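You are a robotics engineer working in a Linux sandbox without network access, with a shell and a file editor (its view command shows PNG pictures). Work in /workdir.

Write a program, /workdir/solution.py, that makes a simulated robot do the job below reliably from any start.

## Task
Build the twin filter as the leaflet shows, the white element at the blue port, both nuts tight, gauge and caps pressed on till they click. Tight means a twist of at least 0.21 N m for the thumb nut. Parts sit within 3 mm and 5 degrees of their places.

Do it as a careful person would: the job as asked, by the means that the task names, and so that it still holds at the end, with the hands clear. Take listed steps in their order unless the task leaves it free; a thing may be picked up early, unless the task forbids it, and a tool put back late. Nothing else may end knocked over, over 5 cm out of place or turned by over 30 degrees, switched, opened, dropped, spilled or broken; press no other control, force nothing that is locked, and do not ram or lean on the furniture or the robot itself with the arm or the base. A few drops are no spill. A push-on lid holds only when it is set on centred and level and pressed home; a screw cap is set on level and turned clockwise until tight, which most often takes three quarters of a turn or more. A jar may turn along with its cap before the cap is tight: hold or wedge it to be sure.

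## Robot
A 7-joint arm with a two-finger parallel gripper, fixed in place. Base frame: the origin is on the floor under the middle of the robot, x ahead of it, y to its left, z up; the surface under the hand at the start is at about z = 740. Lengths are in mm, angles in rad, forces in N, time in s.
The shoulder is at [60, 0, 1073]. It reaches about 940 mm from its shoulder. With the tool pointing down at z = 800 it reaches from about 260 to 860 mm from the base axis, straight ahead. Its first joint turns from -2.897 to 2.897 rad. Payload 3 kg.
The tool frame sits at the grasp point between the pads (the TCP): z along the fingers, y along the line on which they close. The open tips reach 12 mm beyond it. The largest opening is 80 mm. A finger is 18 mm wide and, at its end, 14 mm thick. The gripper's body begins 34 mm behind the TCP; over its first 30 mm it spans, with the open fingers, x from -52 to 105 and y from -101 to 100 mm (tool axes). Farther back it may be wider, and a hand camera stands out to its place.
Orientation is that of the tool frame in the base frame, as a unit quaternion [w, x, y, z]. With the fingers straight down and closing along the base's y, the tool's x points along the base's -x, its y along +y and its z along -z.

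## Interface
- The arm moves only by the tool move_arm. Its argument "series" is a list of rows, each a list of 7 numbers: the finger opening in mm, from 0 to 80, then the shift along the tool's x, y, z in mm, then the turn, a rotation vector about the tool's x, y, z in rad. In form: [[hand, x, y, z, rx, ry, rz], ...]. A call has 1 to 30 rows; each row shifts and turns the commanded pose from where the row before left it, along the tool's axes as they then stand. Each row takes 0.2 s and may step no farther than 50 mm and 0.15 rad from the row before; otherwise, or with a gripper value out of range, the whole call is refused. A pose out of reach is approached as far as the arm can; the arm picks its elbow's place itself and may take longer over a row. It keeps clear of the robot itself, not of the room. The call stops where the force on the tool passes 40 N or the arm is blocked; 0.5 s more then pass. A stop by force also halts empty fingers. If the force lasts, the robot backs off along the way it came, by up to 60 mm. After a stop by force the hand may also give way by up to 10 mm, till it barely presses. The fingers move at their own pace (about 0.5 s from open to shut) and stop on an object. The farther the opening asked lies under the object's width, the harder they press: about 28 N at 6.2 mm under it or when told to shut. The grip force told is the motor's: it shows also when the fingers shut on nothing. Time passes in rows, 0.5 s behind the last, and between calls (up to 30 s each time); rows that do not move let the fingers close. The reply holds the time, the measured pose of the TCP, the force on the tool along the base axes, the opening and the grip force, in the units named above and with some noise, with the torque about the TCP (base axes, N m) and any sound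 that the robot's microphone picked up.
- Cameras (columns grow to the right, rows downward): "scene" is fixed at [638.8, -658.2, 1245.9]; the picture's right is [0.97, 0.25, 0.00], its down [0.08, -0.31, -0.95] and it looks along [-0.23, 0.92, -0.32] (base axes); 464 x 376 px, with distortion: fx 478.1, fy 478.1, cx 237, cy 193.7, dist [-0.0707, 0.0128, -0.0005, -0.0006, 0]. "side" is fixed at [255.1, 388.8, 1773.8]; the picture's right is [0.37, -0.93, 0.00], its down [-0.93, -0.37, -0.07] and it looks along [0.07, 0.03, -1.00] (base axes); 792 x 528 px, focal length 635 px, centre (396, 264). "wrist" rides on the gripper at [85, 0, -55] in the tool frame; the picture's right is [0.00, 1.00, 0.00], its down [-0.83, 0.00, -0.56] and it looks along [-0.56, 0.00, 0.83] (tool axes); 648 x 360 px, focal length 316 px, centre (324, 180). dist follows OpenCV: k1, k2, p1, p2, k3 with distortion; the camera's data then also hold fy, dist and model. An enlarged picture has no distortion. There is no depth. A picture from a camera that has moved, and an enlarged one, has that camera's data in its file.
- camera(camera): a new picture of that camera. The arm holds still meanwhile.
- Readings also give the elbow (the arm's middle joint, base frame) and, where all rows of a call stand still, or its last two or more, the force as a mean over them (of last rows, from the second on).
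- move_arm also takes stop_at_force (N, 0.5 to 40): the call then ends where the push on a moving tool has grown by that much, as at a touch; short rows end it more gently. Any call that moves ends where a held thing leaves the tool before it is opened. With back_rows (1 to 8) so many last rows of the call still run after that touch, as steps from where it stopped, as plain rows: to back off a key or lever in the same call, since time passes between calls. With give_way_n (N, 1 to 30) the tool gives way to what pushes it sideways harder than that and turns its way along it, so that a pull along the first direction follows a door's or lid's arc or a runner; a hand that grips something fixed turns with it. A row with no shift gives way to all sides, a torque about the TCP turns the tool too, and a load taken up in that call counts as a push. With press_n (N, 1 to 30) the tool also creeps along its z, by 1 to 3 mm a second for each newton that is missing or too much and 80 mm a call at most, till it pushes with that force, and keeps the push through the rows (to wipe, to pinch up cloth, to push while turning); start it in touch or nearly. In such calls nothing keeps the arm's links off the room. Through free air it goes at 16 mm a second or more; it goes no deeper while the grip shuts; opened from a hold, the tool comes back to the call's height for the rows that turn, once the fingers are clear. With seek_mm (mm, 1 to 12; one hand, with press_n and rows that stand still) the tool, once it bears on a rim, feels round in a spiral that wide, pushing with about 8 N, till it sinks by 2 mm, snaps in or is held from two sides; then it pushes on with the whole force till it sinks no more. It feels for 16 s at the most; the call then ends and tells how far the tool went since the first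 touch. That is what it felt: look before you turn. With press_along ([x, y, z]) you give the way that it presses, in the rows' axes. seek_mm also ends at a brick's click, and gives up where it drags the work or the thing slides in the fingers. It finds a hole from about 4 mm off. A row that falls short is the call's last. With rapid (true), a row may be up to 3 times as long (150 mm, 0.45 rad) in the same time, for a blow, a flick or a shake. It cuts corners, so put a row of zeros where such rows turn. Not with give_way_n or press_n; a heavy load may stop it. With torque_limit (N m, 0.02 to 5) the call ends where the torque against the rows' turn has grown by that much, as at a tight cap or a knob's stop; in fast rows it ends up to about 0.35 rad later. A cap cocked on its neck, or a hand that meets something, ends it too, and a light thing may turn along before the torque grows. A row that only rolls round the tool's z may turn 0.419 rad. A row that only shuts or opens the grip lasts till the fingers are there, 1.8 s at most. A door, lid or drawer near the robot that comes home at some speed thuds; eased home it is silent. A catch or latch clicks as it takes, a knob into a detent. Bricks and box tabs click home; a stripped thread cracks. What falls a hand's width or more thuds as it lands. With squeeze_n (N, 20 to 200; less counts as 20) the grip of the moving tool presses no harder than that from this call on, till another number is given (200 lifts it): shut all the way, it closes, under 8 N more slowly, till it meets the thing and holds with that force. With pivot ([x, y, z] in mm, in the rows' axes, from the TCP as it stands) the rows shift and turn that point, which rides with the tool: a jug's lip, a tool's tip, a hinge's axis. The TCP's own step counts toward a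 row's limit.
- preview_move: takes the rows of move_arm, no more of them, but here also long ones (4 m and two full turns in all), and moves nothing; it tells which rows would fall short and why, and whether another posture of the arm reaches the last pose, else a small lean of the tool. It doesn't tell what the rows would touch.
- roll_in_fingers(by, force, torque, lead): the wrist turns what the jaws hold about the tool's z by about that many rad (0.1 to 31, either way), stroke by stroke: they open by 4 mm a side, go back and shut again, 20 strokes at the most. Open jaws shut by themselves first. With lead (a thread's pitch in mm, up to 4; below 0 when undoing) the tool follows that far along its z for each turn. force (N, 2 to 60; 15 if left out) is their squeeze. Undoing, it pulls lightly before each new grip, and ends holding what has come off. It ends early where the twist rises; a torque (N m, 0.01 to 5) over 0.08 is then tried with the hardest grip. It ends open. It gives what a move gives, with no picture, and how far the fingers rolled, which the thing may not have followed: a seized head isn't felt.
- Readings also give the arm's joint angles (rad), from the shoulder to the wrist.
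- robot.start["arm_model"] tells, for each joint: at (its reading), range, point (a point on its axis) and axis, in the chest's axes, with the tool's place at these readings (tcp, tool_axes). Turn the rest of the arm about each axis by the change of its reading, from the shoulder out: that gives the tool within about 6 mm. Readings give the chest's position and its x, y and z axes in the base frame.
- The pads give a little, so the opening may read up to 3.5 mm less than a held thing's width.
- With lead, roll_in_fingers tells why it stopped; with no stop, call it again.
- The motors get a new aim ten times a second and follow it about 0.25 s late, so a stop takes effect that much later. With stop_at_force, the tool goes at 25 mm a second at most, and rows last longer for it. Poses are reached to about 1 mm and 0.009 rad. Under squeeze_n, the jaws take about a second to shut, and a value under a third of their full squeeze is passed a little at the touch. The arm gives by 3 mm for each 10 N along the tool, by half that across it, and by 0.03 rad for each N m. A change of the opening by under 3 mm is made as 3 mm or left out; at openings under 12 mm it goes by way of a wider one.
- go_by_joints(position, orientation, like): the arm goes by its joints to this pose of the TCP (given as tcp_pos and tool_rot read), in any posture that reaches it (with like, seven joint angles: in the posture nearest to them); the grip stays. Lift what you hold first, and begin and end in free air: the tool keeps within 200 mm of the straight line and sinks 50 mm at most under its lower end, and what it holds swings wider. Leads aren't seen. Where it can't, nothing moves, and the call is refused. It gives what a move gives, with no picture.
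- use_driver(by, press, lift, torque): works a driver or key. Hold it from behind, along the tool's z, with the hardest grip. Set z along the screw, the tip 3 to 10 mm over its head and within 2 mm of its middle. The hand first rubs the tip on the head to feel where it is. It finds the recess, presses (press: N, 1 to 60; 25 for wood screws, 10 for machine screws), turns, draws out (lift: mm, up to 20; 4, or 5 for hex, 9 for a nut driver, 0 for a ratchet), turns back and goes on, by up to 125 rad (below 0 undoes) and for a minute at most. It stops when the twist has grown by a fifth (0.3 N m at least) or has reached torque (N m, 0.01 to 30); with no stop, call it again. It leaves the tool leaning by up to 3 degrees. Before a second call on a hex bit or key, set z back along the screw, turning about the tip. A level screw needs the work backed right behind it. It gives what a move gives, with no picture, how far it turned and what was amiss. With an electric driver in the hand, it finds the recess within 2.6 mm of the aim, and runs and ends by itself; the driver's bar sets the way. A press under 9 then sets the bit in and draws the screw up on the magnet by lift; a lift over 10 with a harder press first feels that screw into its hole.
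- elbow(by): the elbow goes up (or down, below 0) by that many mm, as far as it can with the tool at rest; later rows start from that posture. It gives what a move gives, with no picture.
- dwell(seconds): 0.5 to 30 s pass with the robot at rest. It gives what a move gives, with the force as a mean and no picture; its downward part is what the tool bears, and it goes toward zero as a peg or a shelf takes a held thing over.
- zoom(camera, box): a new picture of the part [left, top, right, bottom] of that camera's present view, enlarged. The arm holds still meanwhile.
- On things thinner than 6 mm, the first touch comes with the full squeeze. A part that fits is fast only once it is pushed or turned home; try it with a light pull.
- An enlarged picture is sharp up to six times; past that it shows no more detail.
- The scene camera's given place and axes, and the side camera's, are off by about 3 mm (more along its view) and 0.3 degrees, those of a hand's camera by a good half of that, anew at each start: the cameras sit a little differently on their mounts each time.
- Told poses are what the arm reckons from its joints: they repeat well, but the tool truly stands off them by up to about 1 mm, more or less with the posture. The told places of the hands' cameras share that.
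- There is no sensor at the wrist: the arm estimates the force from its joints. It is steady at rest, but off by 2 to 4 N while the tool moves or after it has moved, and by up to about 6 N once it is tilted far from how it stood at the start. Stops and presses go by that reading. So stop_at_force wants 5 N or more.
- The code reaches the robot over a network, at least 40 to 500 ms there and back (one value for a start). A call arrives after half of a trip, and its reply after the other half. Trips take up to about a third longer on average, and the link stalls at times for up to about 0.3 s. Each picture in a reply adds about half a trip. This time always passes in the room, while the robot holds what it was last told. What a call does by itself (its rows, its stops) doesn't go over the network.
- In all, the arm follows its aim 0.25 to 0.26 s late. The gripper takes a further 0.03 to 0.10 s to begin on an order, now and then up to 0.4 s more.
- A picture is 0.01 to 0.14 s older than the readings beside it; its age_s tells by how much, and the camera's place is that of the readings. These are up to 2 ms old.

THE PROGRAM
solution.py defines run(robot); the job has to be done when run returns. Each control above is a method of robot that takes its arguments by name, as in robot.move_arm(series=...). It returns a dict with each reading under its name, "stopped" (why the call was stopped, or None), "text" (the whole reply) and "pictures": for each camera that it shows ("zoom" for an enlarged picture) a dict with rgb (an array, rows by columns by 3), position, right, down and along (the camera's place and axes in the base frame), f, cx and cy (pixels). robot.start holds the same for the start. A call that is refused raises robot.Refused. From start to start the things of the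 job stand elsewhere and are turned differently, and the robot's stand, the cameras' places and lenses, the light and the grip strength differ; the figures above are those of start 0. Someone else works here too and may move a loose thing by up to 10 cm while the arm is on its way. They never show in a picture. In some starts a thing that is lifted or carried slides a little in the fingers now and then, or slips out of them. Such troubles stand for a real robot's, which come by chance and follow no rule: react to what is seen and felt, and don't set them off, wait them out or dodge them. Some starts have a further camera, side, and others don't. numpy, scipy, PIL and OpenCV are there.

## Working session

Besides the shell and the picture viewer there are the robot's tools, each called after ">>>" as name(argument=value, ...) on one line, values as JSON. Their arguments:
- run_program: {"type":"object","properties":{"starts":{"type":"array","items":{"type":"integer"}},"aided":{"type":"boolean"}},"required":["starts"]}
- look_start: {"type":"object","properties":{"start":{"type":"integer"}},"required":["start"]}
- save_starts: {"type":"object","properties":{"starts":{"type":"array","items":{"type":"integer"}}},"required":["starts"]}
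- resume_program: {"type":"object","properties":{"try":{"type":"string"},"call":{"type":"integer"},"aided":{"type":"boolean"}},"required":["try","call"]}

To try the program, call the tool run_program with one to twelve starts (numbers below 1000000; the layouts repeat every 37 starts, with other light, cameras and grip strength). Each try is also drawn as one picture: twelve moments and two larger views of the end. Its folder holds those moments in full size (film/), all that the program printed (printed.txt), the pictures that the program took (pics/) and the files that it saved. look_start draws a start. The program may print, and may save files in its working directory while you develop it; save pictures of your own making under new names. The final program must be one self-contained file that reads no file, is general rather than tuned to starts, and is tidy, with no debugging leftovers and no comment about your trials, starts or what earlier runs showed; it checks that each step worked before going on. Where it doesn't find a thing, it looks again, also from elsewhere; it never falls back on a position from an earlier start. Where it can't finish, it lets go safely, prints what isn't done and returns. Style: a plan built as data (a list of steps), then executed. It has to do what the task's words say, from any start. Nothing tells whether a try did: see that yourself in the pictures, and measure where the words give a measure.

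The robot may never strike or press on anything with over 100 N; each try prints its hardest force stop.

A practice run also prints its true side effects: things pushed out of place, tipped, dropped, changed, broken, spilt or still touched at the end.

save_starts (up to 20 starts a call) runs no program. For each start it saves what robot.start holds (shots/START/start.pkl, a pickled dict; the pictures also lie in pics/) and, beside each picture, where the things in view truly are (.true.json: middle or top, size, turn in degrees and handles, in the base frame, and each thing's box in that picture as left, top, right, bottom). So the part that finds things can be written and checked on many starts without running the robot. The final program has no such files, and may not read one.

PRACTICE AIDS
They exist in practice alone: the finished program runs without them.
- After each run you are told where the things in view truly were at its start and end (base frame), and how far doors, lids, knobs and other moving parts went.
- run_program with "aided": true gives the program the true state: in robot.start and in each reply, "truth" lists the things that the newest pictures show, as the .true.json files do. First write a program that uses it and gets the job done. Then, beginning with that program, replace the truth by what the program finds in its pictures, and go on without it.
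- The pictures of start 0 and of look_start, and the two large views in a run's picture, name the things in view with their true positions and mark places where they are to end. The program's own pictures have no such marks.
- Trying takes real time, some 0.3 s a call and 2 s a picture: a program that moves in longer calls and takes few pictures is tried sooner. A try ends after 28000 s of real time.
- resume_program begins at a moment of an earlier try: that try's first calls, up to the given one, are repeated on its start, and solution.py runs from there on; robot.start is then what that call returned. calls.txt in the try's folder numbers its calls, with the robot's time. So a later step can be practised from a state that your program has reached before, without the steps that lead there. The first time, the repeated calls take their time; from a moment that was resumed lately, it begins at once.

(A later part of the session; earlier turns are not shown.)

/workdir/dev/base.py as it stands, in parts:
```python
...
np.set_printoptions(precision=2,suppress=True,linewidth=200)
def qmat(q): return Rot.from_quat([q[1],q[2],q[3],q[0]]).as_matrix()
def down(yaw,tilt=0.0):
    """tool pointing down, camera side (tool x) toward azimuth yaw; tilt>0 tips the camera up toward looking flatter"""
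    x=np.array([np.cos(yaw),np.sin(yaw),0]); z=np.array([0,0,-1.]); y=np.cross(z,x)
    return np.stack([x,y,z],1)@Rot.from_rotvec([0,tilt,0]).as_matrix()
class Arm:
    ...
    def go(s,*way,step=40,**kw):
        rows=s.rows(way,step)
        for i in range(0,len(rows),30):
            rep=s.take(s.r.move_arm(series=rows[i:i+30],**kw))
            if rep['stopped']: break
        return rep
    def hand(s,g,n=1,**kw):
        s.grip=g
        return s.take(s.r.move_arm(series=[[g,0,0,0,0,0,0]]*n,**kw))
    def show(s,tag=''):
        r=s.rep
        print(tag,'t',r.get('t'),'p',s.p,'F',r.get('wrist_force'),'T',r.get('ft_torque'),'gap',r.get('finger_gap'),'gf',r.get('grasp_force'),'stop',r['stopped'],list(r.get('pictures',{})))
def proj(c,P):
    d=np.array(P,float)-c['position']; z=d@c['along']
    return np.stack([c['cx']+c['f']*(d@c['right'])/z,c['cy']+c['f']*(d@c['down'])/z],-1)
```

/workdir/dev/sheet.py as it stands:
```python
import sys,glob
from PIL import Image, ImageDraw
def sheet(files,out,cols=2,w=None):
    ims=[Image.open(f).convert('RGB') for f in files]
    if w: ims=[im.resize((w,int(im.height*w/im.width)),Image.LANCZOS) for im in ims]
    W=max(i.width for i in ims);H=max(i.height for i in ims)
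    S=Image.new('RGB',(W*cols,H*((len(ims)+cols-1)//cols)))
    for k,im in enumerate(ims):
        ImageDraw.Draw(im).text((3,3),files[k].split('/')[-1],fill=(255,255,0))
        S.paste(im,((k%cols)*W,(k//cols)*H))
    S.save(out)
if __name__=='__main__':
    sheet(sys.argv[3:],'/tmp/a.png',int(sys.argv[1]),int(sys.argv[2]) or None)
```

View /tmp/a.png

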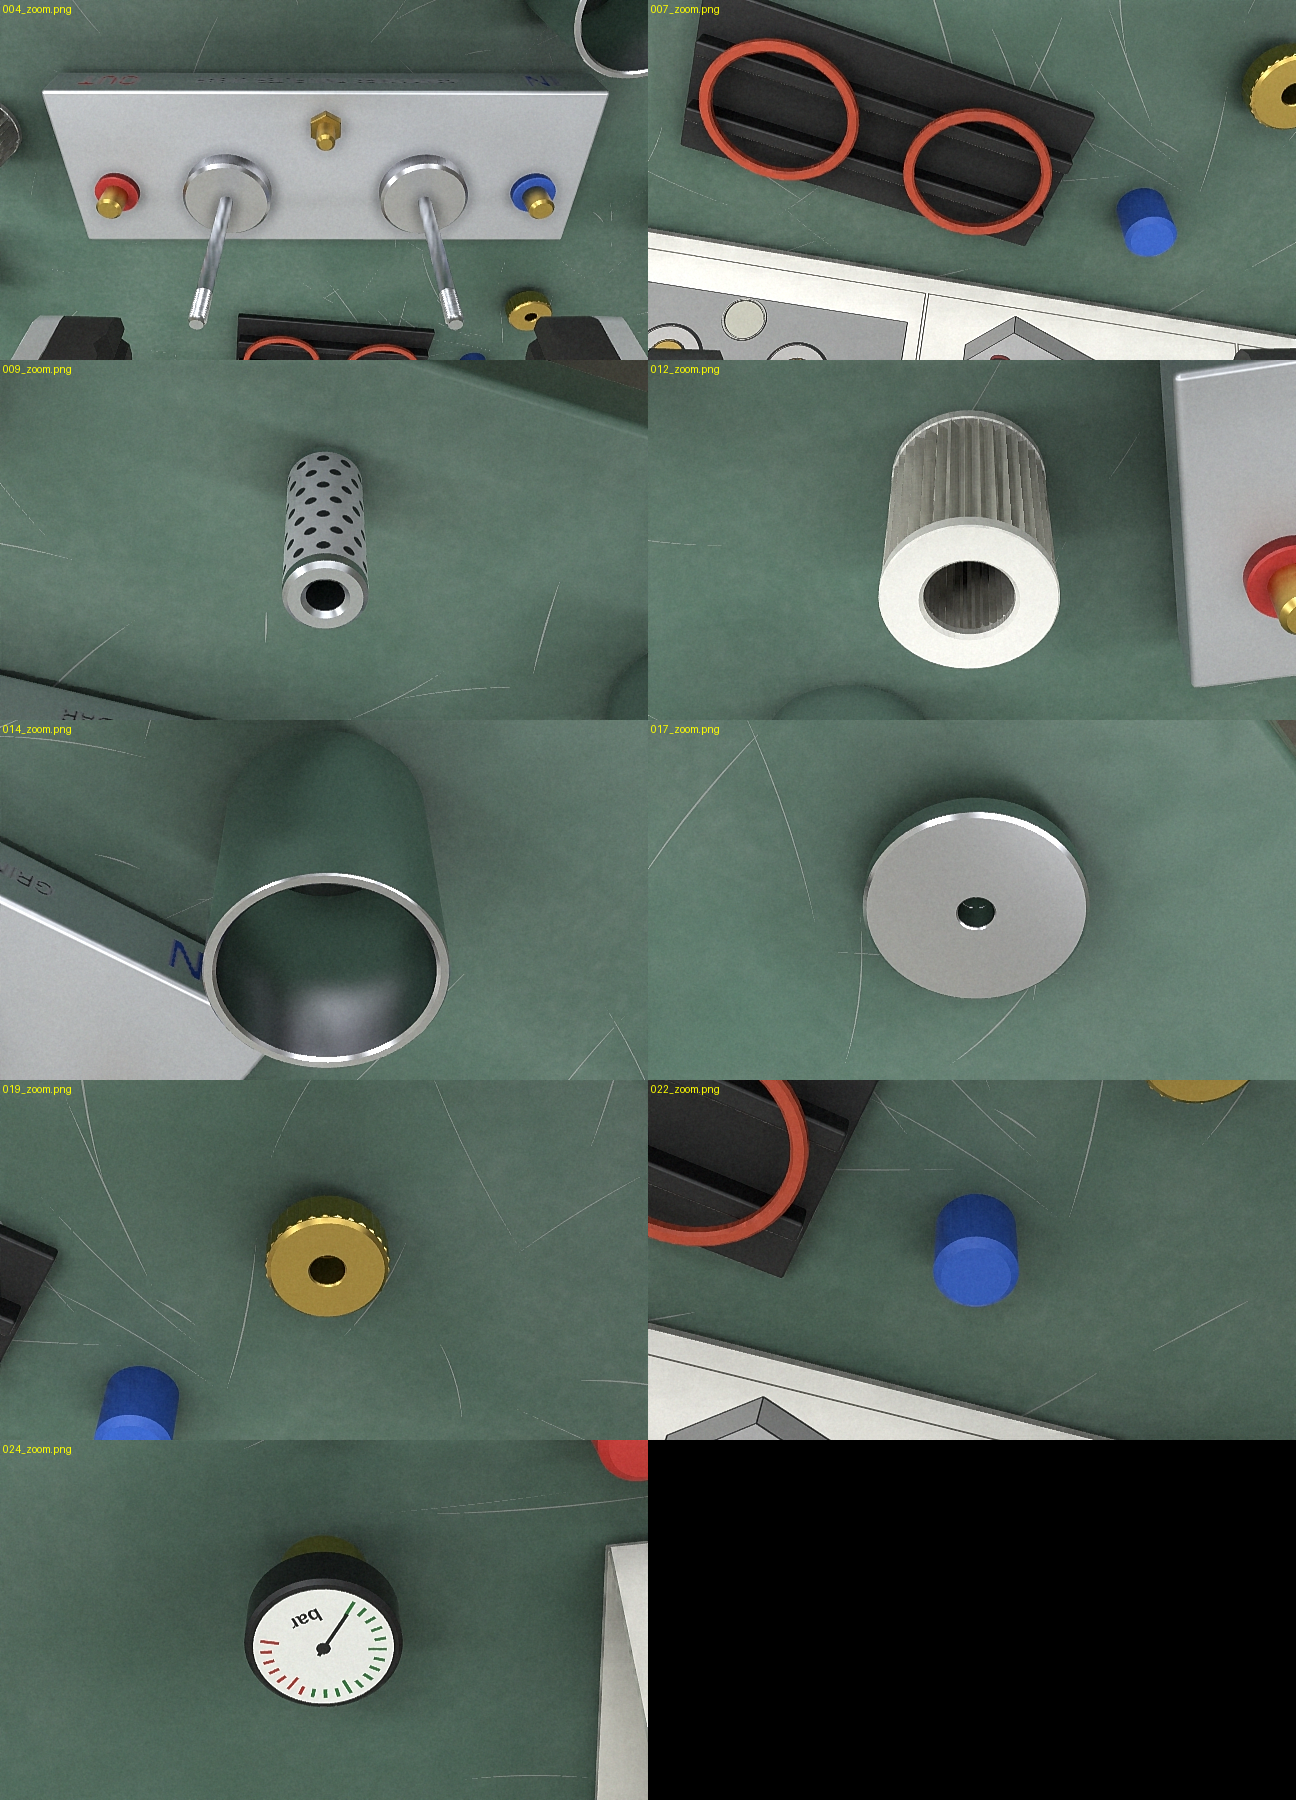

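```bash
cd /workdir; cat > dev/truth.py <<'E'
import pickle,json,glob,numpy as np
def truth(i):
    th={}
    for f in glob.glob(f'/workdir/shots/{i}/pics/*.true.json'):
        for t in json.load(open(f))['things']:
            th[(t['name'],tuple(t['centre']))]=t
    return list(th.values())
def start(i): return pickle.load(open(f'/workdir/shots/{i}/start.pkl','rb'))
E
cat > /tmp/t.py <<'E'
import sys; sys.path.insert(0,'/workdir/dev')
from truth import *
for i in range(20):
    s=start(i); m=s['arm_model']
    th=truth(i)
    sh=np.array(m['point'][0][:2])
    far=[(t['name'],round(float(np.linalg.norm(np.array(t['centre'][:2])-sh)))) for t in th]
    far.sort(key=lambda x:-x[1])
    print(i,m['point'][0],m['axis'][0],far[:3],far[-1], np.round(np.linalg.norm(np.diff(m['point'],axis=0),axis=1),1))
E
python3 /tmp/t.py
```

```text
0 [60.0, 0.0, 0.0] [0.0, 0.0, 1.0] [('pressure gauge', 746), ('blue port cap', 719), ('red port cap', 701)] ('tube lid', 328) [  0.  316.   82.5 392.7   0.  138.5]
1 [60.0, 0.0, 0.0] [0.0, 0.0, 1.0] [('polished tube', 780), ('blue port cap', 773), ('thumb nut', 759)] ('tube lid', 402) [  0.  316.   82.5 392.7   0.  138.5]
2 [60.0, 0.0, 0.0] [0.0, 0.0, 1.0] [('thumb nut', 798), ('tube lid', 782), ('blue port cap', 766)] ('polished tube', 467) [  0.  316.   82.6 392.8   0.  138.5]
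3 [60.0, 0.0, 0.0] [0.0, 0.0, 1.0] [('thumb nut', 747), ('polished tube', 704), ('tube lid', 691)] ('polished tube', 302) [  0.  316.   82.4 392.7   0.  138.6]
4 [60.0, 0.0, 0.0] [0.0, 0.0, 1.0] [('polished tube', 875), ('thumb nut', 777), ('tube lid', 766)] ('tube lid', 463) [  0.  316.1  82.5 392.7   0.  138.6]
5 [60.0, 0.0, 0.0] [0.0, 0.0, 1.0] [('polished tube', 732), ('polished tube', 716), ('thumb nut', 706)] ('tube lid', 404) [  0.  316.   82.5 392.8   0.  138.5]
6 [60.0, 0.0, 0.0] [0.0, 0.0, 1.0] [('pressure gauge', 879), ('blue port cap', 815), ('thumb nut', 776)] ('support core', 444) [  0.  316.   82.4 392.8   0.  138.5]
7 [60.0, 0.0, 0.0] [0.0, 0.0, 1.0] [('tube lid', 755), ('thumb nut', 718), ('pressure gauge', 695)] ('tube lid', 392) [  0.  316.   82.5 392.8   0.  138.5]
8 [60.0, 0.0, 0.0] [0.0, 0.0, 1.0] [('pressure gauge', 729), ('polished tube', 699), ('thumb nut', 675)] ('white filter element', 341) [  0.  316.   82.5 392.8   0.  138.5]
9 [60.0, 0.0, 0.0] [0.0, 0.0, 1.0] [('polished tube', 762), ('thumb nut', 747), ('red port cap', 696)] ('tube lid', 355) [  0.  316.   82.5 392.8   0.  138.5]
10 [60.0, 0.0, 0.0] [0.0, 0.0, 1.0] [('thumb nut', 736), ('pressure gauge', 714), ('polished tube', 710)] ('support core', 383) [  0.  316.   82.5 392.7   0.  138.6]
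11 [60.0, 0.0, 0.0] [0.0, 0.0, 1.0] [('polished tube', 691), ('tube lid', 639), ('seal ring', 609)] ('tube lid', 246) [  0.  316.   82.5 392.7   0.  138.6]
12 [60.0, 0.0, 0.0] [0.0, 0.0, 1.0] [('pressure gauge', 808), ('blue port cap', 805), ('tube lid', 802)] ('support core', 467) [  0.  316.   82.5 392.8   0.  138.6]
13 [60.0, 0.0, 0.0] [0.0, 0.0, 1.0] [('support core', 864), ('polished tube', 835), ('blue port cap', 796)] ('polished tube', 539) [  0.  316.   82.5 392.7   0.  138.5]
14 [60.0, 0.0, 0.0] [0.0, 0.0, 1.0] [('pressure gauge', 888), ('blue port cap', 800), ('thumb nut', 797)] ('support core', 491) [  0.  316.   82.5 392.9   0.  138.5]
15 [60.0, 0.0, 0.0] [0.0, 0.0, 1.0] [('thumb nut', 776), ('pressure gauge', 741), ('polished tube', 737)] ('support core', 369) [  0.  316.   82.5 392.8   0.  138.5]
16 [60.0, 0.0, 0.0] [0.0, 0.0, 1.0] [('tube lid', 833), ('polished tube', 811), ('red port cap', 804)] ('polished tube', 507) [  0.  316.   82.5 392.7   0.  138.6]
17 [60.0, 0.0, 0.0] [0.0, 0.0, 1.0] [('support core', 749), ('polished tube', 728), ('thumb nut', 723)] ('tube lid', 405) [  0.  316.   82.4 392.8   0.  138.5]
18 [60.0, 0.0, 0.0] [0.0, 0.0, 1.0] [('tube lid', 800), ('pressure gauge', 712), ('thumb nut', 649)] ('tube lid', 394) [  0.  316.   82.5 392.8   0.  138.6]
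19 [60.0, 0.0, 0.0] [0.0, 0.0, 1.0] [('polished tube', 772), ('blue port cap', 714), ('thumb nut', 687)] ('polished tube', 420) [  0.  316.   82.5 392.8   0.  138.5]
```

```bash
cd /workdir; cat > dev/e2.py <<'E'
def run(robot):
    a=Arm(robot)
    T={}
    for t in robot.start['truth']: T.setdefault(t['name'],[]).append(t)
    sc=robot.start['pictures']['scene']
    def zscene(P,half):
        u=proj(sc,P); z=(np.array(P)-sc['position'])@sc['along']; h=half*sc['f']/z
        robot.zoom(camera='scene',box=[u[0]-h*1.22,u[1]-h,u[0]+h*1.22,u[1]+h])
    def azi(p): return np.arctan2(p[1],p[0]-60)
    def arc(p1,R1):
        a0,a1=azi(a.p),azi(p1); way=[]
        r0=np.hypot(a.p[0]-60,a.p[1]); r1=np.hypot(p1[0]-60,p1[1])
        for s in (0.25,0.5,0.75):
            an=a0+s*(a1-a0); r=r0+s*(r1-r0)
            way.append(([60+r*np.cos(an),r*np.sin(an),a.p[2]+s*(p1[2]-a.p[2])],down(an+np.pi)))
        a.go(*way,(p1,R1))
    S=np.array([560,-330,1130.])
    cy=np.arctan2(-sc['along'][1],-sc['along'][0])
    # hand pictures
    arc(S+[-25,90,0],down(cy+np.pi)); a.show('hand'); zscene(a.p+[0,0,70],125)
    a.go((a.p,down(cy+np.pi/2))); a.show('hand'); zscene(a.p+[0,0,70],125)
    a.go((a.p,down(cy+np.pi)));
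    a.go((a.p,down(cy+np.pi,-1.25))); a.show('hand');  zscene(a.p,125)
    a.go((a.p,down(cy+np.pi)));
    for n,dz,w in [('support core',-8,20),('white filter element',-8,42),('polished tube',-8,56),('tube lid',-2,56),('thumb nut',-2,30),('blue port cap',-6,21),('pressure gauge',-5,38)]:
        t=T[n][-1]; c=np.array([*t['centre'][:2],t['foot_top_z'][1]+dz]); R=down(azi(c)+np.pi)
        a.grip=min(80,w+20)
        arc([*c[:2],960],R); a.go((c+[0,0,30],R)); a.go((c,R),step=10); a.show('at')
        a.hand(0,3); a.show(n)
        a.go(([*c[:2],960],R)); a.show('lift'); robot.zoom(camera='wrist',box=[144,160,504,360])
        arc(S,down(cy+np.pi)); a.show('show')
        H=t['size'][2]
        zscene(a.p+[0,0,-dz-H/2],40)
        a.go((S+[0,0,60],down(cy+np.pi,-1.1)));a.show('show'); zscene(a.p+a.R[:,2]*(H+dz),40)
        a.go((S,down(cy+np.pi)))
        arc([*c[:2],960],R); a.go((c+[0,0,20],R)); a.go((c+[0,0,-3],R),stop_at_force=6); a.show('put')
        a.hand(min(80,w+20),2); a.go(([*c[:2],960],R))
    print('.'*3000)
E
cat dev/base.py dev/e2.py > solution.py
```

```text
(no output)
```

>>> run_program(starts=[0], aided=true)

```text
start 0: the program crashed; ended at 7 s after 2 calls; force stops 0; side effects: none; picture: runs/004_start0/film.png
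truly, at the start (base frame, mm): filter manifold middle [310.0, 423.0, 802.0], turned -45.0 degrees; seal ring middle [414.0, 590.0, 755.0], turned -52.0 degrees; support core middle [216.0, 308.0, 767.0], turned -69.0 degrees; white filter element middle [439.0, 272.0, 767.0], turned -27.0 degrees; polished tube middle [148.0, 436.0, 775.0], turned -123.0 degrees; tube lid middle [16.0, 565.0, 748.0], turned 36.0 degrees; seal ring middle [462.0, 529.0, 755.0], turned -52.0 degrees; support core middle [449.0, 166.0, 767.0], turned 115.0 degrees; black filter element middle [172.0, 610.0, 767.0], turned 28.0 degrees; polished tube middle [547.0, 301.0, 775.0], turned 160.0 degrees; tube lid middle [302.0, 222.0, 748.0], turned 88.0 degrees; thumb nut middle [298.0, 618.0, 749.0], turned -25.0 degrees; blue port cap middle [367.0, 650.0, 751.0], turned 63.0 degrees; thumb nut middle [589.0, 430.0, 749.0], turned -79.0 degrees; red port cap middle [553.0, 498.0, 751.0], turned 36.0 degrees; pressure gauge middle [636.0, 474.0, 756.0], turned -23.0 degrees
truly, at the end (base frame, mm): filter manifold middle [310.0, 423.0, 802.0], turned -45.0 degrees; seal ring middle [414.0, 590.0, 755.0], turned -52.0 degrees; support core middle [216.0, 308.0, 767.0], turned -69.0 degrees; white filter element middle [439.0, 272.0, 767.0], turned -27.0 degrees; polished tube middle [148.0, 436.0, 775.0], turned -123.0 degrees; tube lid middle [16.0, 565.0, 748.0], turned 36.0 degrees; seal ring middle [462.0, 529.0, 755.0], turned -52.0 degrees; support core middle [449.0, 166.0, 767.0], turned 115.0 degrees; black filter element middle [172.0, 610.0, 767.0], turned 28.0 degrees; polished tube middle [547.0, 301.0, 775.0], turned 160.0 degrees; tube lid middle [302.0, 222.0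, 748.0], turned 88.0 degrees; thumb nut middle [298.0, 618.0, 749.0], turned -25.0 degrees; blue port cap middle [367.0, 650.0, 751.0], turned 63.0 degrees; thumb nut middle [589.0, 430.0, 749.0], turned -79.0 degrees; red port cap middle [553.0, 498.0, 751.0], turned 36.0 degrees; pressure gauge middle [636.0, 474.0, 756.0], turned -23.0 degrees
hand t 6.7 p [ 533.6 -241.  1130.2] F [-0.6, 1.3, 1.2] T [-0.28, -0.21, 0.0] gap 80.0 gf 0.0 stop None []
Traceback (most recent call last):
  File "solution.py", line 62, in run
    arc(S+[-25,90,0],down(cy+np.pi)); a.show('hand'); zscene(a.p+[0,0,70],125)
                                                      ~~~~~~^^^^^^^^^^^^^^^^^^
  File "solution.py", line 50, in zscene
    robot.zoom(camera='scene',box=[u[0]-h*1.22,u[1]-h,u[0]+h*1.22,u[1]+h])
    ~~~~~~~~~~^^^^^^^^^^^^^^^^^^^^^^^^^^^^^^^^^^^^^^^^^^^^^^^^^^^^^^^^^^^^
Refused: -52.544559156696295 is not a number from 0 to 376
```

```bash
cd /workdir; cat runs/004*/printed.txt | cut -c1-170 | grep -v '^show'; python3 dev/sheet.py 3 0 $(ls runs/004*/pics/*zoom.png | head -12); cp /tmp/a.png /tmp/b.png;  python3 dev/sheet.py 3 0 $(ls runs/004*/pics/*zoom.png | tail -12)
```

```text
hand t 6.7 p [ 533.6 -241.  1130.2] F [-0.6, 1.3, 1.2] T [-0.28, -0.21, 0.0] gap 80.0 gf 0.0 stop None []
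Traceback (most recent call last):
  File "solution.py", line 62, in run
    arc(S+[-25,90,0],down(cy+np.pi)); a.show('hand'); zscene(a.p+[0,0,70],125)
                                                      ~~~~~~^^^^^^^^^^^^^^^^^^
  File "solution.py", line 50, in zscene
    robot.zoom(camera='scene',box=[u[0]-h*1.22,u[1]-h,u[0]+h*1.22,u[1]+h])
    ~~~~~~~~~~^^^^^^^^^^^^^^^^^^^^^^^^^^^^^^^^^^^^^^^^^^^^^^^^^^^^^^^^^^^^
Refused: -52.544559156696295 is not a number from 0 to 376ls: cannot access 'runs/004*/pics/*zoom.png': No such file or directory
Traceback (most recent call last):
  File "/workdir/dev/sheet.py", line 13, in <module>
    sheet(sys.argv[3:],'/tmp/a.png',int(sys.argv[1]),int(sys.argv[2]) or None)
    ~~~~~^^^^^^^^^^^^^^^^^^^^^^^^^^^^^^^^^^^^^^^^^^^^^^^^^^^^^^^^^^^^^^^^^^^^^
  File "/workdir/dev/sheet.py", line 6, in sheet
    W=max(i.width for i in ims);H=max(i.height for i in ims)
ValueError: max() iterable argument is empty
ls: cannot access 'runs/004*/pics/*zoom.png': No such file or directory
Traceback (most recent call last):
  File "/workdir/dev/sheet.py", line 13, in <module>
    sheet(sys.argv[3:],'/tmp/a.png',int(sys.argv[1]),int(sys.argv[2]) or None)
    ~~~~~^^^^^^^^^^^^^^^^^^^^^^^^^^^^^^^^^^^^^^^^^^^^^^^^^^^^^^^^^^^^^^^^^^^^^
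  File "/workdir/dev/sheet.py", line 6, in sheet
    W=max(i.width for i in ims);H=max(i.height for i in ims)
ValueError: max() iterable argument is empty
```

```bash
cd /workdir; python3 - <<'E'
s=open('dev/e2.py').read()
s=s.replace("robot.zoom(camera='scene',box=[u[0]-h*1.22,u[1]-h,u[0]+h*1.22,u[1]+h])","robot.zoom(camera='scene',box=[max(0,u[0]-h*1.22),max(0,u[1]-h),min(464,u[0]+h*1.22),min(376,u[1]+h)])")
s=s.replace("S=np.array([560,-330,1130.])","S=np.array([560,-330,1130.])").replace("S+[-25,90,0]","S+[-25,90,-80]")
s=s.replace("print('.'*3000)","")
open('dev/e2.py','w').write(s)
s=open('dev/base.py').read()
s=s.replace("def qmat","import builtins\n_log=open('log.txt','w')\ndef print(*a): builtins.print(*a,file=_log,flush=True)\ndef qmat")
open('dev/base.py','w').write(s)
E
cat dev/base.py dev/e2.py > solution.py
```

```text
(no output)
```

>>> run_program(starts=[0], aided=true)

```text
start 0: the program ran to its end; ended at 254 s after 122 calls; force stops 0; side effects: none; picture: runs/005_start0/film.png
truly, at the start (base frame, mm): filter manifold middle [310.0, 423.0, 802.0], turned -45.0 degrees; seal ring middle [414.0, 590.0, 755.0], turned -52.0 degrees; support core middle [216.0, 308.0, 767.0], turned -69.0 degrees; white filter element middle [439.0, 272.0, 767.0], turned -27.0 degrees; polished tube middle [148.0, 436.0, 775.0], turned -123.0 degrees; tube lid middle [16.0, 565.0, 748.0], turned 36.0 degrees; seal ring middle [462.0, 529.0, 755.0], turned -52.0 degrees; support core middle [449.0, 166.0, 767.0], turned 115.0 degrees; black filter element middle [172.0, 610.0, 767.0], turned 28.0 degrees; polished tube middle [547.0, 301.0, 775.0], turned 160.0 degrees; tube lid middle [302.0, 222.0, 748.0], turned 88.0 degrees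; thumb nut middle [298.0, 618.0, 749.0], turned -25.0 degrees; blue port cap middle [367.0, 650.0, 751.0], turned 63.0 degrees; thumb nut middle [589.0, 430.0, 749.0], turned -79.0 degrees; red port cap middle [553.0, 498.0, 751.0], turned 36.0 degrees; pressure gauge middle [636.0, 474.0, 756.0], turned -23.0 degrees
truly, at the end (base frame, mm): filter manifold middle [310.0, 423.0, 802.0], turned -45.0 degrees; seal ring middle [414.0, 590.0, 755.0], turned -52.0 degrees; support core middle [216.0, 308.0, 767.0], turned -69.0 degrees; white filter element middle [440.0, 272.0, 767.0], turned -26.0 degrees; polished tube middle [148.0, 436.0, 775.0], turned -123.0 degrees; tube lid middle [16.0, 565.0, 748.0], turned 36.0 degrees; seal ring middle [462.0, 529.0, 755.0], turned -52.0 degrees; support core middle [450.0, 166.0, 767.0], turned 115.0 degrees; black filter element middle [172.0, 610.0, 767.0], turned 28.0 degrees; polished tube middle [547.0, 302.0, 775.0], turned 160.0 degrees; tube lid middle [304.0, 223.0, 748.0], turned 88.0 degrees; thumb nut middle [298.0, 618.0, 749.0], turned -25.0 degrees; blue port cap middle [366.0, 650.0, 751.0], turned 63.0 degrees; thumb nut middle [589.0, 431.0, 749.0], turned -73.0 degrees; red port cap middle [553.0, 498.0, 751.0], turned 36.0 degrees; pressure gauge middle [635.0, 475.0, 756.0], turned -18.0 degrees
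```

```bash
cd /workdir; ls runs/005*; cat runs/005*/log.txt | cut -c1-170 | grep -v '^show'; python3 dev/sheet.py 3 0 $(ls runs/005*/pics/*zoom.png | head -12); cp /tmp/a.png /tmp/b.png;  python3 dev/sheet.py 3 0 $(ls runs/005*/pics/*zoom.png | tail -12)
```

```text
calls.txt
film
film.png
log.txt
pics
printed.txt
solution.py
hand t 6.6 p [ 533.9 -240.9 1050.2] F [-0.5, 0.9, 1.7] T [-0.2, -0.24, -0.04] gap 80.0 gf 0.0 stop None []
hand t 12.6 p [ 533.5 -241.4 1050.1] F [0.2, 1.8, 0.4] T [-0.23, -0.14, -0.04] gap 80.0 gf 0.0 stop None []
hand t 18.7 p [ 534.8 -240.1 1050. ] F [-0.1, 1.0, 3.0] T [0.36, -0.4, -0.05] gap 80.0 gf 0.1 stop None []
at t 28.5 p [448.4 165.7 786.9] F [0.0, 2.3, 3.6] T [-0.42, -0.13, 0.03] gap 40.0 gf 0.0 stop None []
support core t 29.9 p [448.3 165.8 787. ] F [-0.1, 2.4, 3.5] T [-0.41, -0.13, 0.04] gap 19.6 gf 27.8 stop None []
lift t 31.8 p [449.1 166.2 959.6] F [-0.5, 1.4, -0.4] T [-0.25, -0.14, -0.07] gap 19.6 gf 27.6 stop None []
put t 49.9 p [449.8 165.9 787. ] F [-2.2, 3.1, 3.8] T [-0.48, -0.53, -0.04] gap 19.6 gf 27.2 stop stopped in row 1: the force on the tool changed by as much as was asked;
at t 57.3 p [438.8 271.6 786.2] F [0.2, 2.1, 1.8] T [-0.26, -0.32, -0.06] gap 61.6 gf 0.1 stop None []
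white filter element t 58.8 p [438.7 271.7 786.2] F [0.2, 2.2, 1.8] T [-0.28, -0.3, -0.04] gap 41.6 gf 27.6 stop None []
lift t 60.4 p [438.9 272.  960.8] F [-0.9, 0.2, 0.2] T [-0.05, -0.22, -0.07] gap 41.6 gf 27.7 stop None []
put t 79.4 p [439.2 272.4 786.1] F [-1.4, 0.6, 3.5] T [-0.23, -0.37, 0.09] gap 41.6 gf 28.3 stop stopped in row 1: the force on the tool changed by as much as was asked; 
at t 86.6 p [546.5 301.5 802.4] F [0.8, 1.2, 1.0] T [-0.23, -0.07, 0.01] gap 75.6 gf 0.1 stop None []
polished tube t 88.0 p [546.2 301.2 802.6] F [-0.2, 0.4, 0.6] T [-0.34, -0.26, -0.01] gap 55.5 gf 28.0 stop None []
lift t 89.5 p [546.6 301.1 959.8] F [0.2, 2.4, -0.7] T [-0.43, -0.2, -0.18] gap 55.5 gf 28.0 stop None []
put t 110.3 p [547.2 301.8 802.7] F [-2.1, 2.0, 2.8] T [-0.33, -0.42, 0.07] gap 55.5 gf 27.7 stop stopped in row 1: the force on the tool changed by as much as was asked;
at t 119.6 p [301.6 222.1 753.9] F [-0.4, 1.8, 1.6] T [-0.3, -0.32, 0.07] gap 76.5 gf 0.0 stop None []
tube lid t 121.3 p [301.5 222.  753.7] F [-0.5, 2.1, 1.7] T [-0.34, -0.35, 0.05] gap 53.8 gf 28.1 stop None []
lift t 124.1 p [301.6 221.7 960.6] F [-1.8, 1.6, -1.4] T [-0.29, -0.38, 0.02] gap 53.9 gf 27.6 stop None []
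put t 144.3 p [302.7 222.1 753.2] F [0.2, 2.5, 1.4] T [-0.36, -0.23, -0.08] gap 53.8 gf 27.5 stop stopped in row 1: the force on the tool changed by as much as was asked;
at t 154.8 p [589.1 429.5 754.8] F [-0.6, 1.4, 1.2] T [-0.33, -0.19, -0.02] gap 49.8 gf 0.0 stop None []
thumb nut t 156.3 p [589.  429.7 754.8] F [-0.5, 1.4, 1.2] T [-0.31, -0.16, -0.01] gap 27.5 gf 28.2 stop None []
lift t 158.2 p [589.3 429.  960.1] F [-0.4, 0.3, -0.1] T [-0.21, -0.27, -0.13] gap 27.5 gf 28.0 stop None []
put t 180.0 p [589.2 430.8 754.7] F [-1.4, 1.5, 1.6] T [-0.29, -0.38, 0.06] gap 27.5 gf 28.1 stop stopped in row 1: the force on the tool changed by as much as was asked;
at t 189.5 p [367.4 651.  757.3] F [-0.2, 0.0, 2.0] T [-0.11, -0.1, -0.09] gap 40.5 gf 0.0 stop None []
blue port cap t 191.0 p [367.3 650.3 757.2] F [-0.1, -0.3, 1.3] T [-0.24, -0.11, -0.06] gap 20.3 gf 27.8 stop None []
lift t 192.8 p [366.2 649.1 959.6] F [0.3, 0.2, -0.3] T [-0.23, -0.04, -0.05] gap 20.3 gf 27.9 stop None []
put t 217.4 p [366.  650.1 757.1] F [-0.6, 0.3, 1.4] T [-0.12, -0.13, 0.07] gap 20.3 gf 27.7 stop stopped in row 1: the force on the tool changed by as much as was asked;
at t 226.8 p [635.8 473.8 766.9] F [0.1, 0.6, 1.6] T [-0.12, -0.2, 0.12] gap 58.3 gf 0.1 stop None []
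pressure gauge t 228.3 p [635.7 473.7 766.8] F [-0.1, 1.0, 1.6] T [-0.12, -0.22, 0.1] gap 37.0 gf 27.9 stop None []
lift t 230.0 p [636.  473.7 960.2] F [-0.6, 0.3, -0.2] T [-0.14, -0.25, 0.05] gap 37.0 gf 27.7 stop None []
put t 251.1 p [635.2 474.6 767. ] F [-2.0, 1.3, 1.6] T [-0.31, -0.43, 0.05] gap 36.8 gf 27.9 stop stopped in row 1: the force on the tool changed by as much as was asked;
```

View /tmp/b.png

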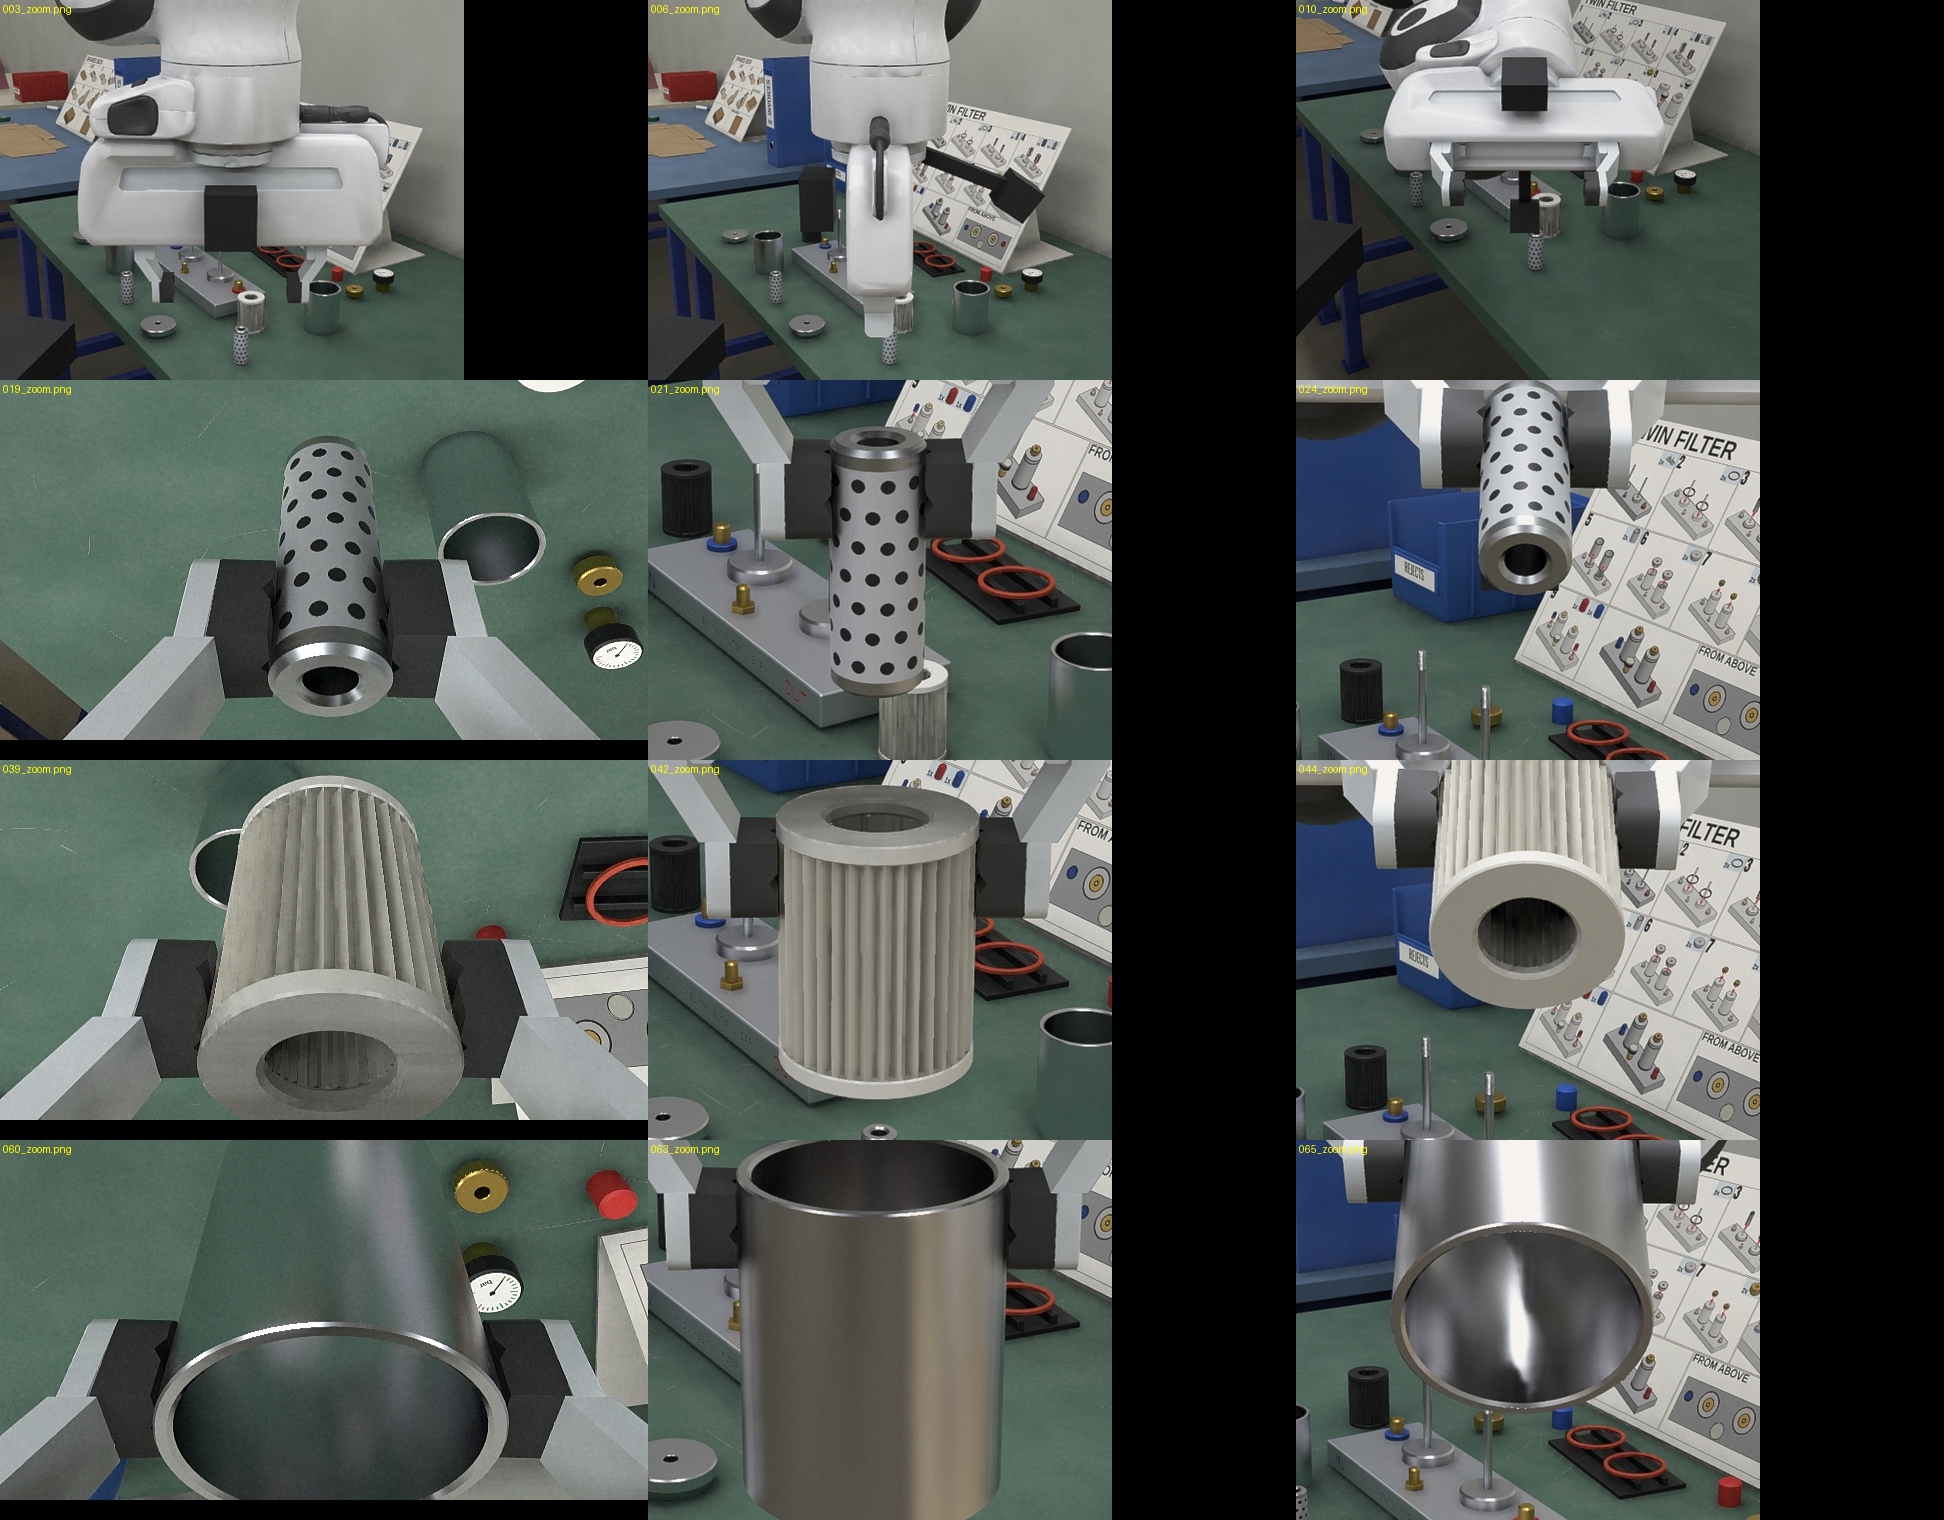

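View /tmp/a.png

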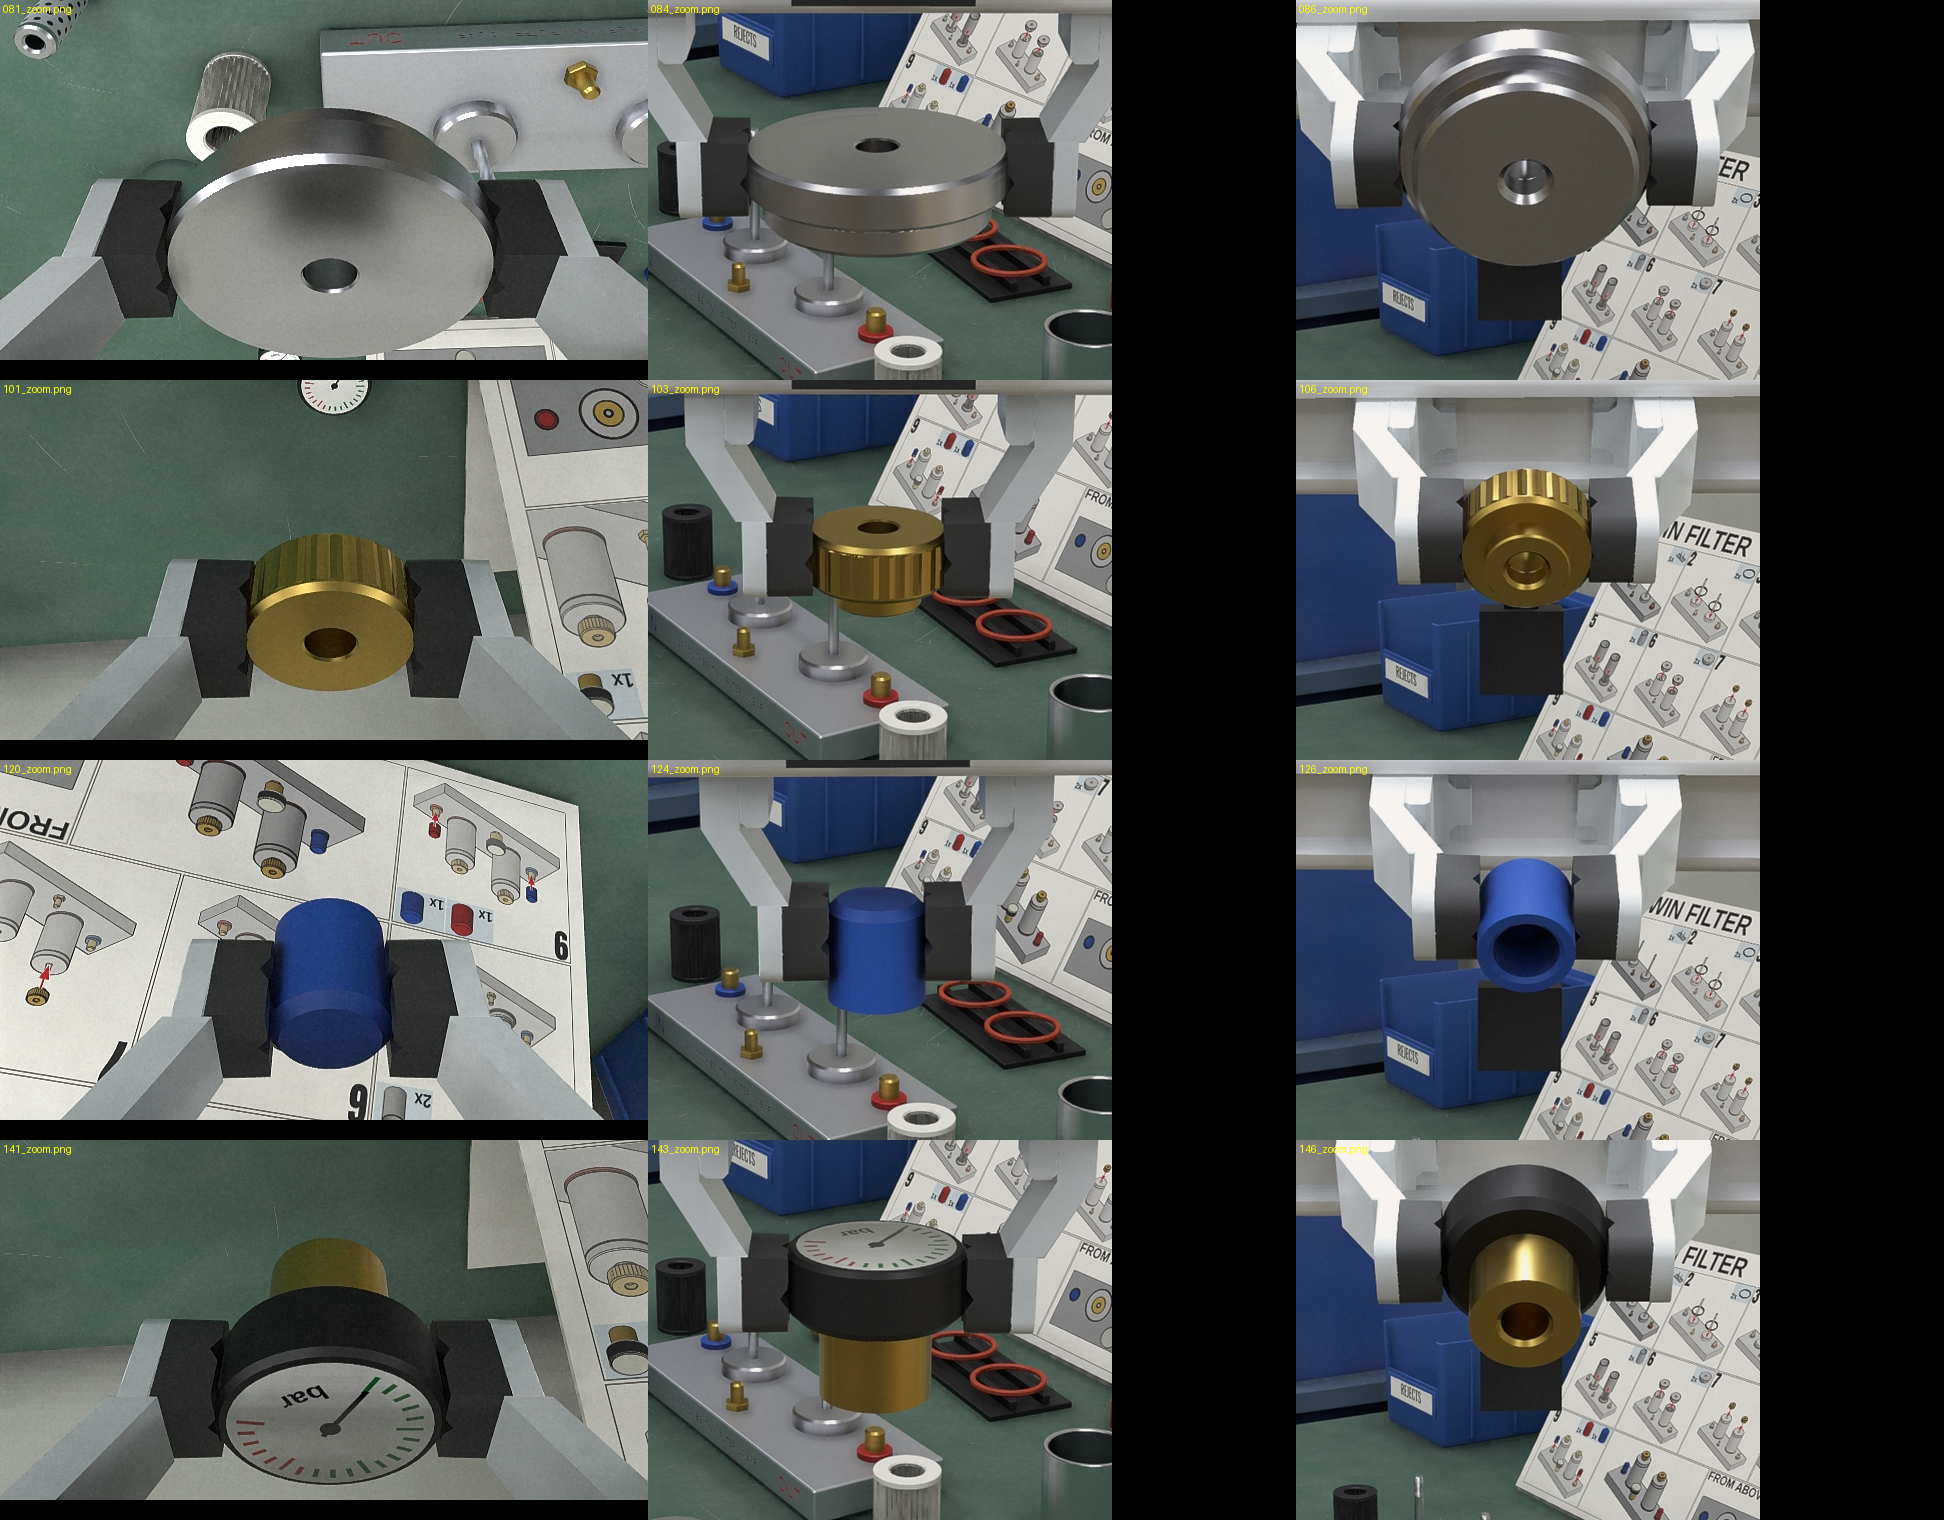

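```bash
cd /workdir; cat > dev/e3.py <<'E'
def run(robot):
    a=Arm(robot)
    t=[t for t in robot.start['truth'] if t['name']=='filter manifold'][0]
    c=np.array(t['centre'][:2]); an=np.radians(t['yaw']); M=np.array([[np.cos(an),-np.sin(an)],[np.sin(an),np.cos(an)]])
    def azi(p): return np.arctan2(p[1],p[0]-60)
    data=[]
    def snap(P=None,half=0):
        if P is None: r=robot.camera(camera='wrist'); pic=r['pictures']['wrist']
        else:
            cam=dict(position=a.p+a.R@[85,0,-55],right=a.R@[0,1,0],down=a.R@[-.827,0,-.562],along=a.R@[-.562,0,.827],f=316.2,cx=324,cy=180)
            u=proj(cam,P); z=(np.array(P)-cam['position'])@cam['along']; h=half*316/z
            r=robot.zoom(camera='wrist',box=[max(0,u[0]-h*1.8),max(0,u[1]-h),min(648,u[0]+h*1.8),min(360,u[1]+h)]); pic=r['pictures']['zoom']
        data.append(dict(pic=pic,p=a.p,R=a.R,q=a.rep['joint angles'],P=P))
    def W(x,y,z): return np.array([*(c+M@[x,y]),z])
    base=azi(c)+np.pi
    a.go(([*c,1000],down(base)))
    for yaw in (-1.57,0,1.57,3.1):
        a.go(([*c,930],down(base+yaw))); a.show(); print(a.rep['joint angles'])
        snap()
        for P,h in [(W(-120,10,775),25),(W(-55,10,777),35),(W(0,-28,775),20),(W(55,10,777),35),(W(120,10,775),25),(W(-55,10,855),20),(W(55,10,855),20)]:
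            try: snap(P,h)
            except robot.Refused as e: print(e)
    a.go(([*c,1000],down(base+1.57)),([*c,1000],down(base)))
    # flat view
    R=down(base,-0.6); al=R@[-.562,0,.827]; P=W(0,0,800); p=P-al*260-R@[85,0,-55]
    a.go((p+[0,0,100],R),(p,R)); a.show(); snap()
    for P,h in [(W(-120,10,775),25),(W(-55,10,777),35),(W(0,-28,775),20),(W(55,10,777),35),(W(120,10,775),25),(W(-55,10,855),20),(W(55,10,855),20)]:
        try: snap(P,h)
        except robot.Refused as e: print(e)
    pickle.dump(data,open('data.pkl','wb'))
E
cat dev/base.py dev/e3.py > solution.py
```

```text
(no output)
```

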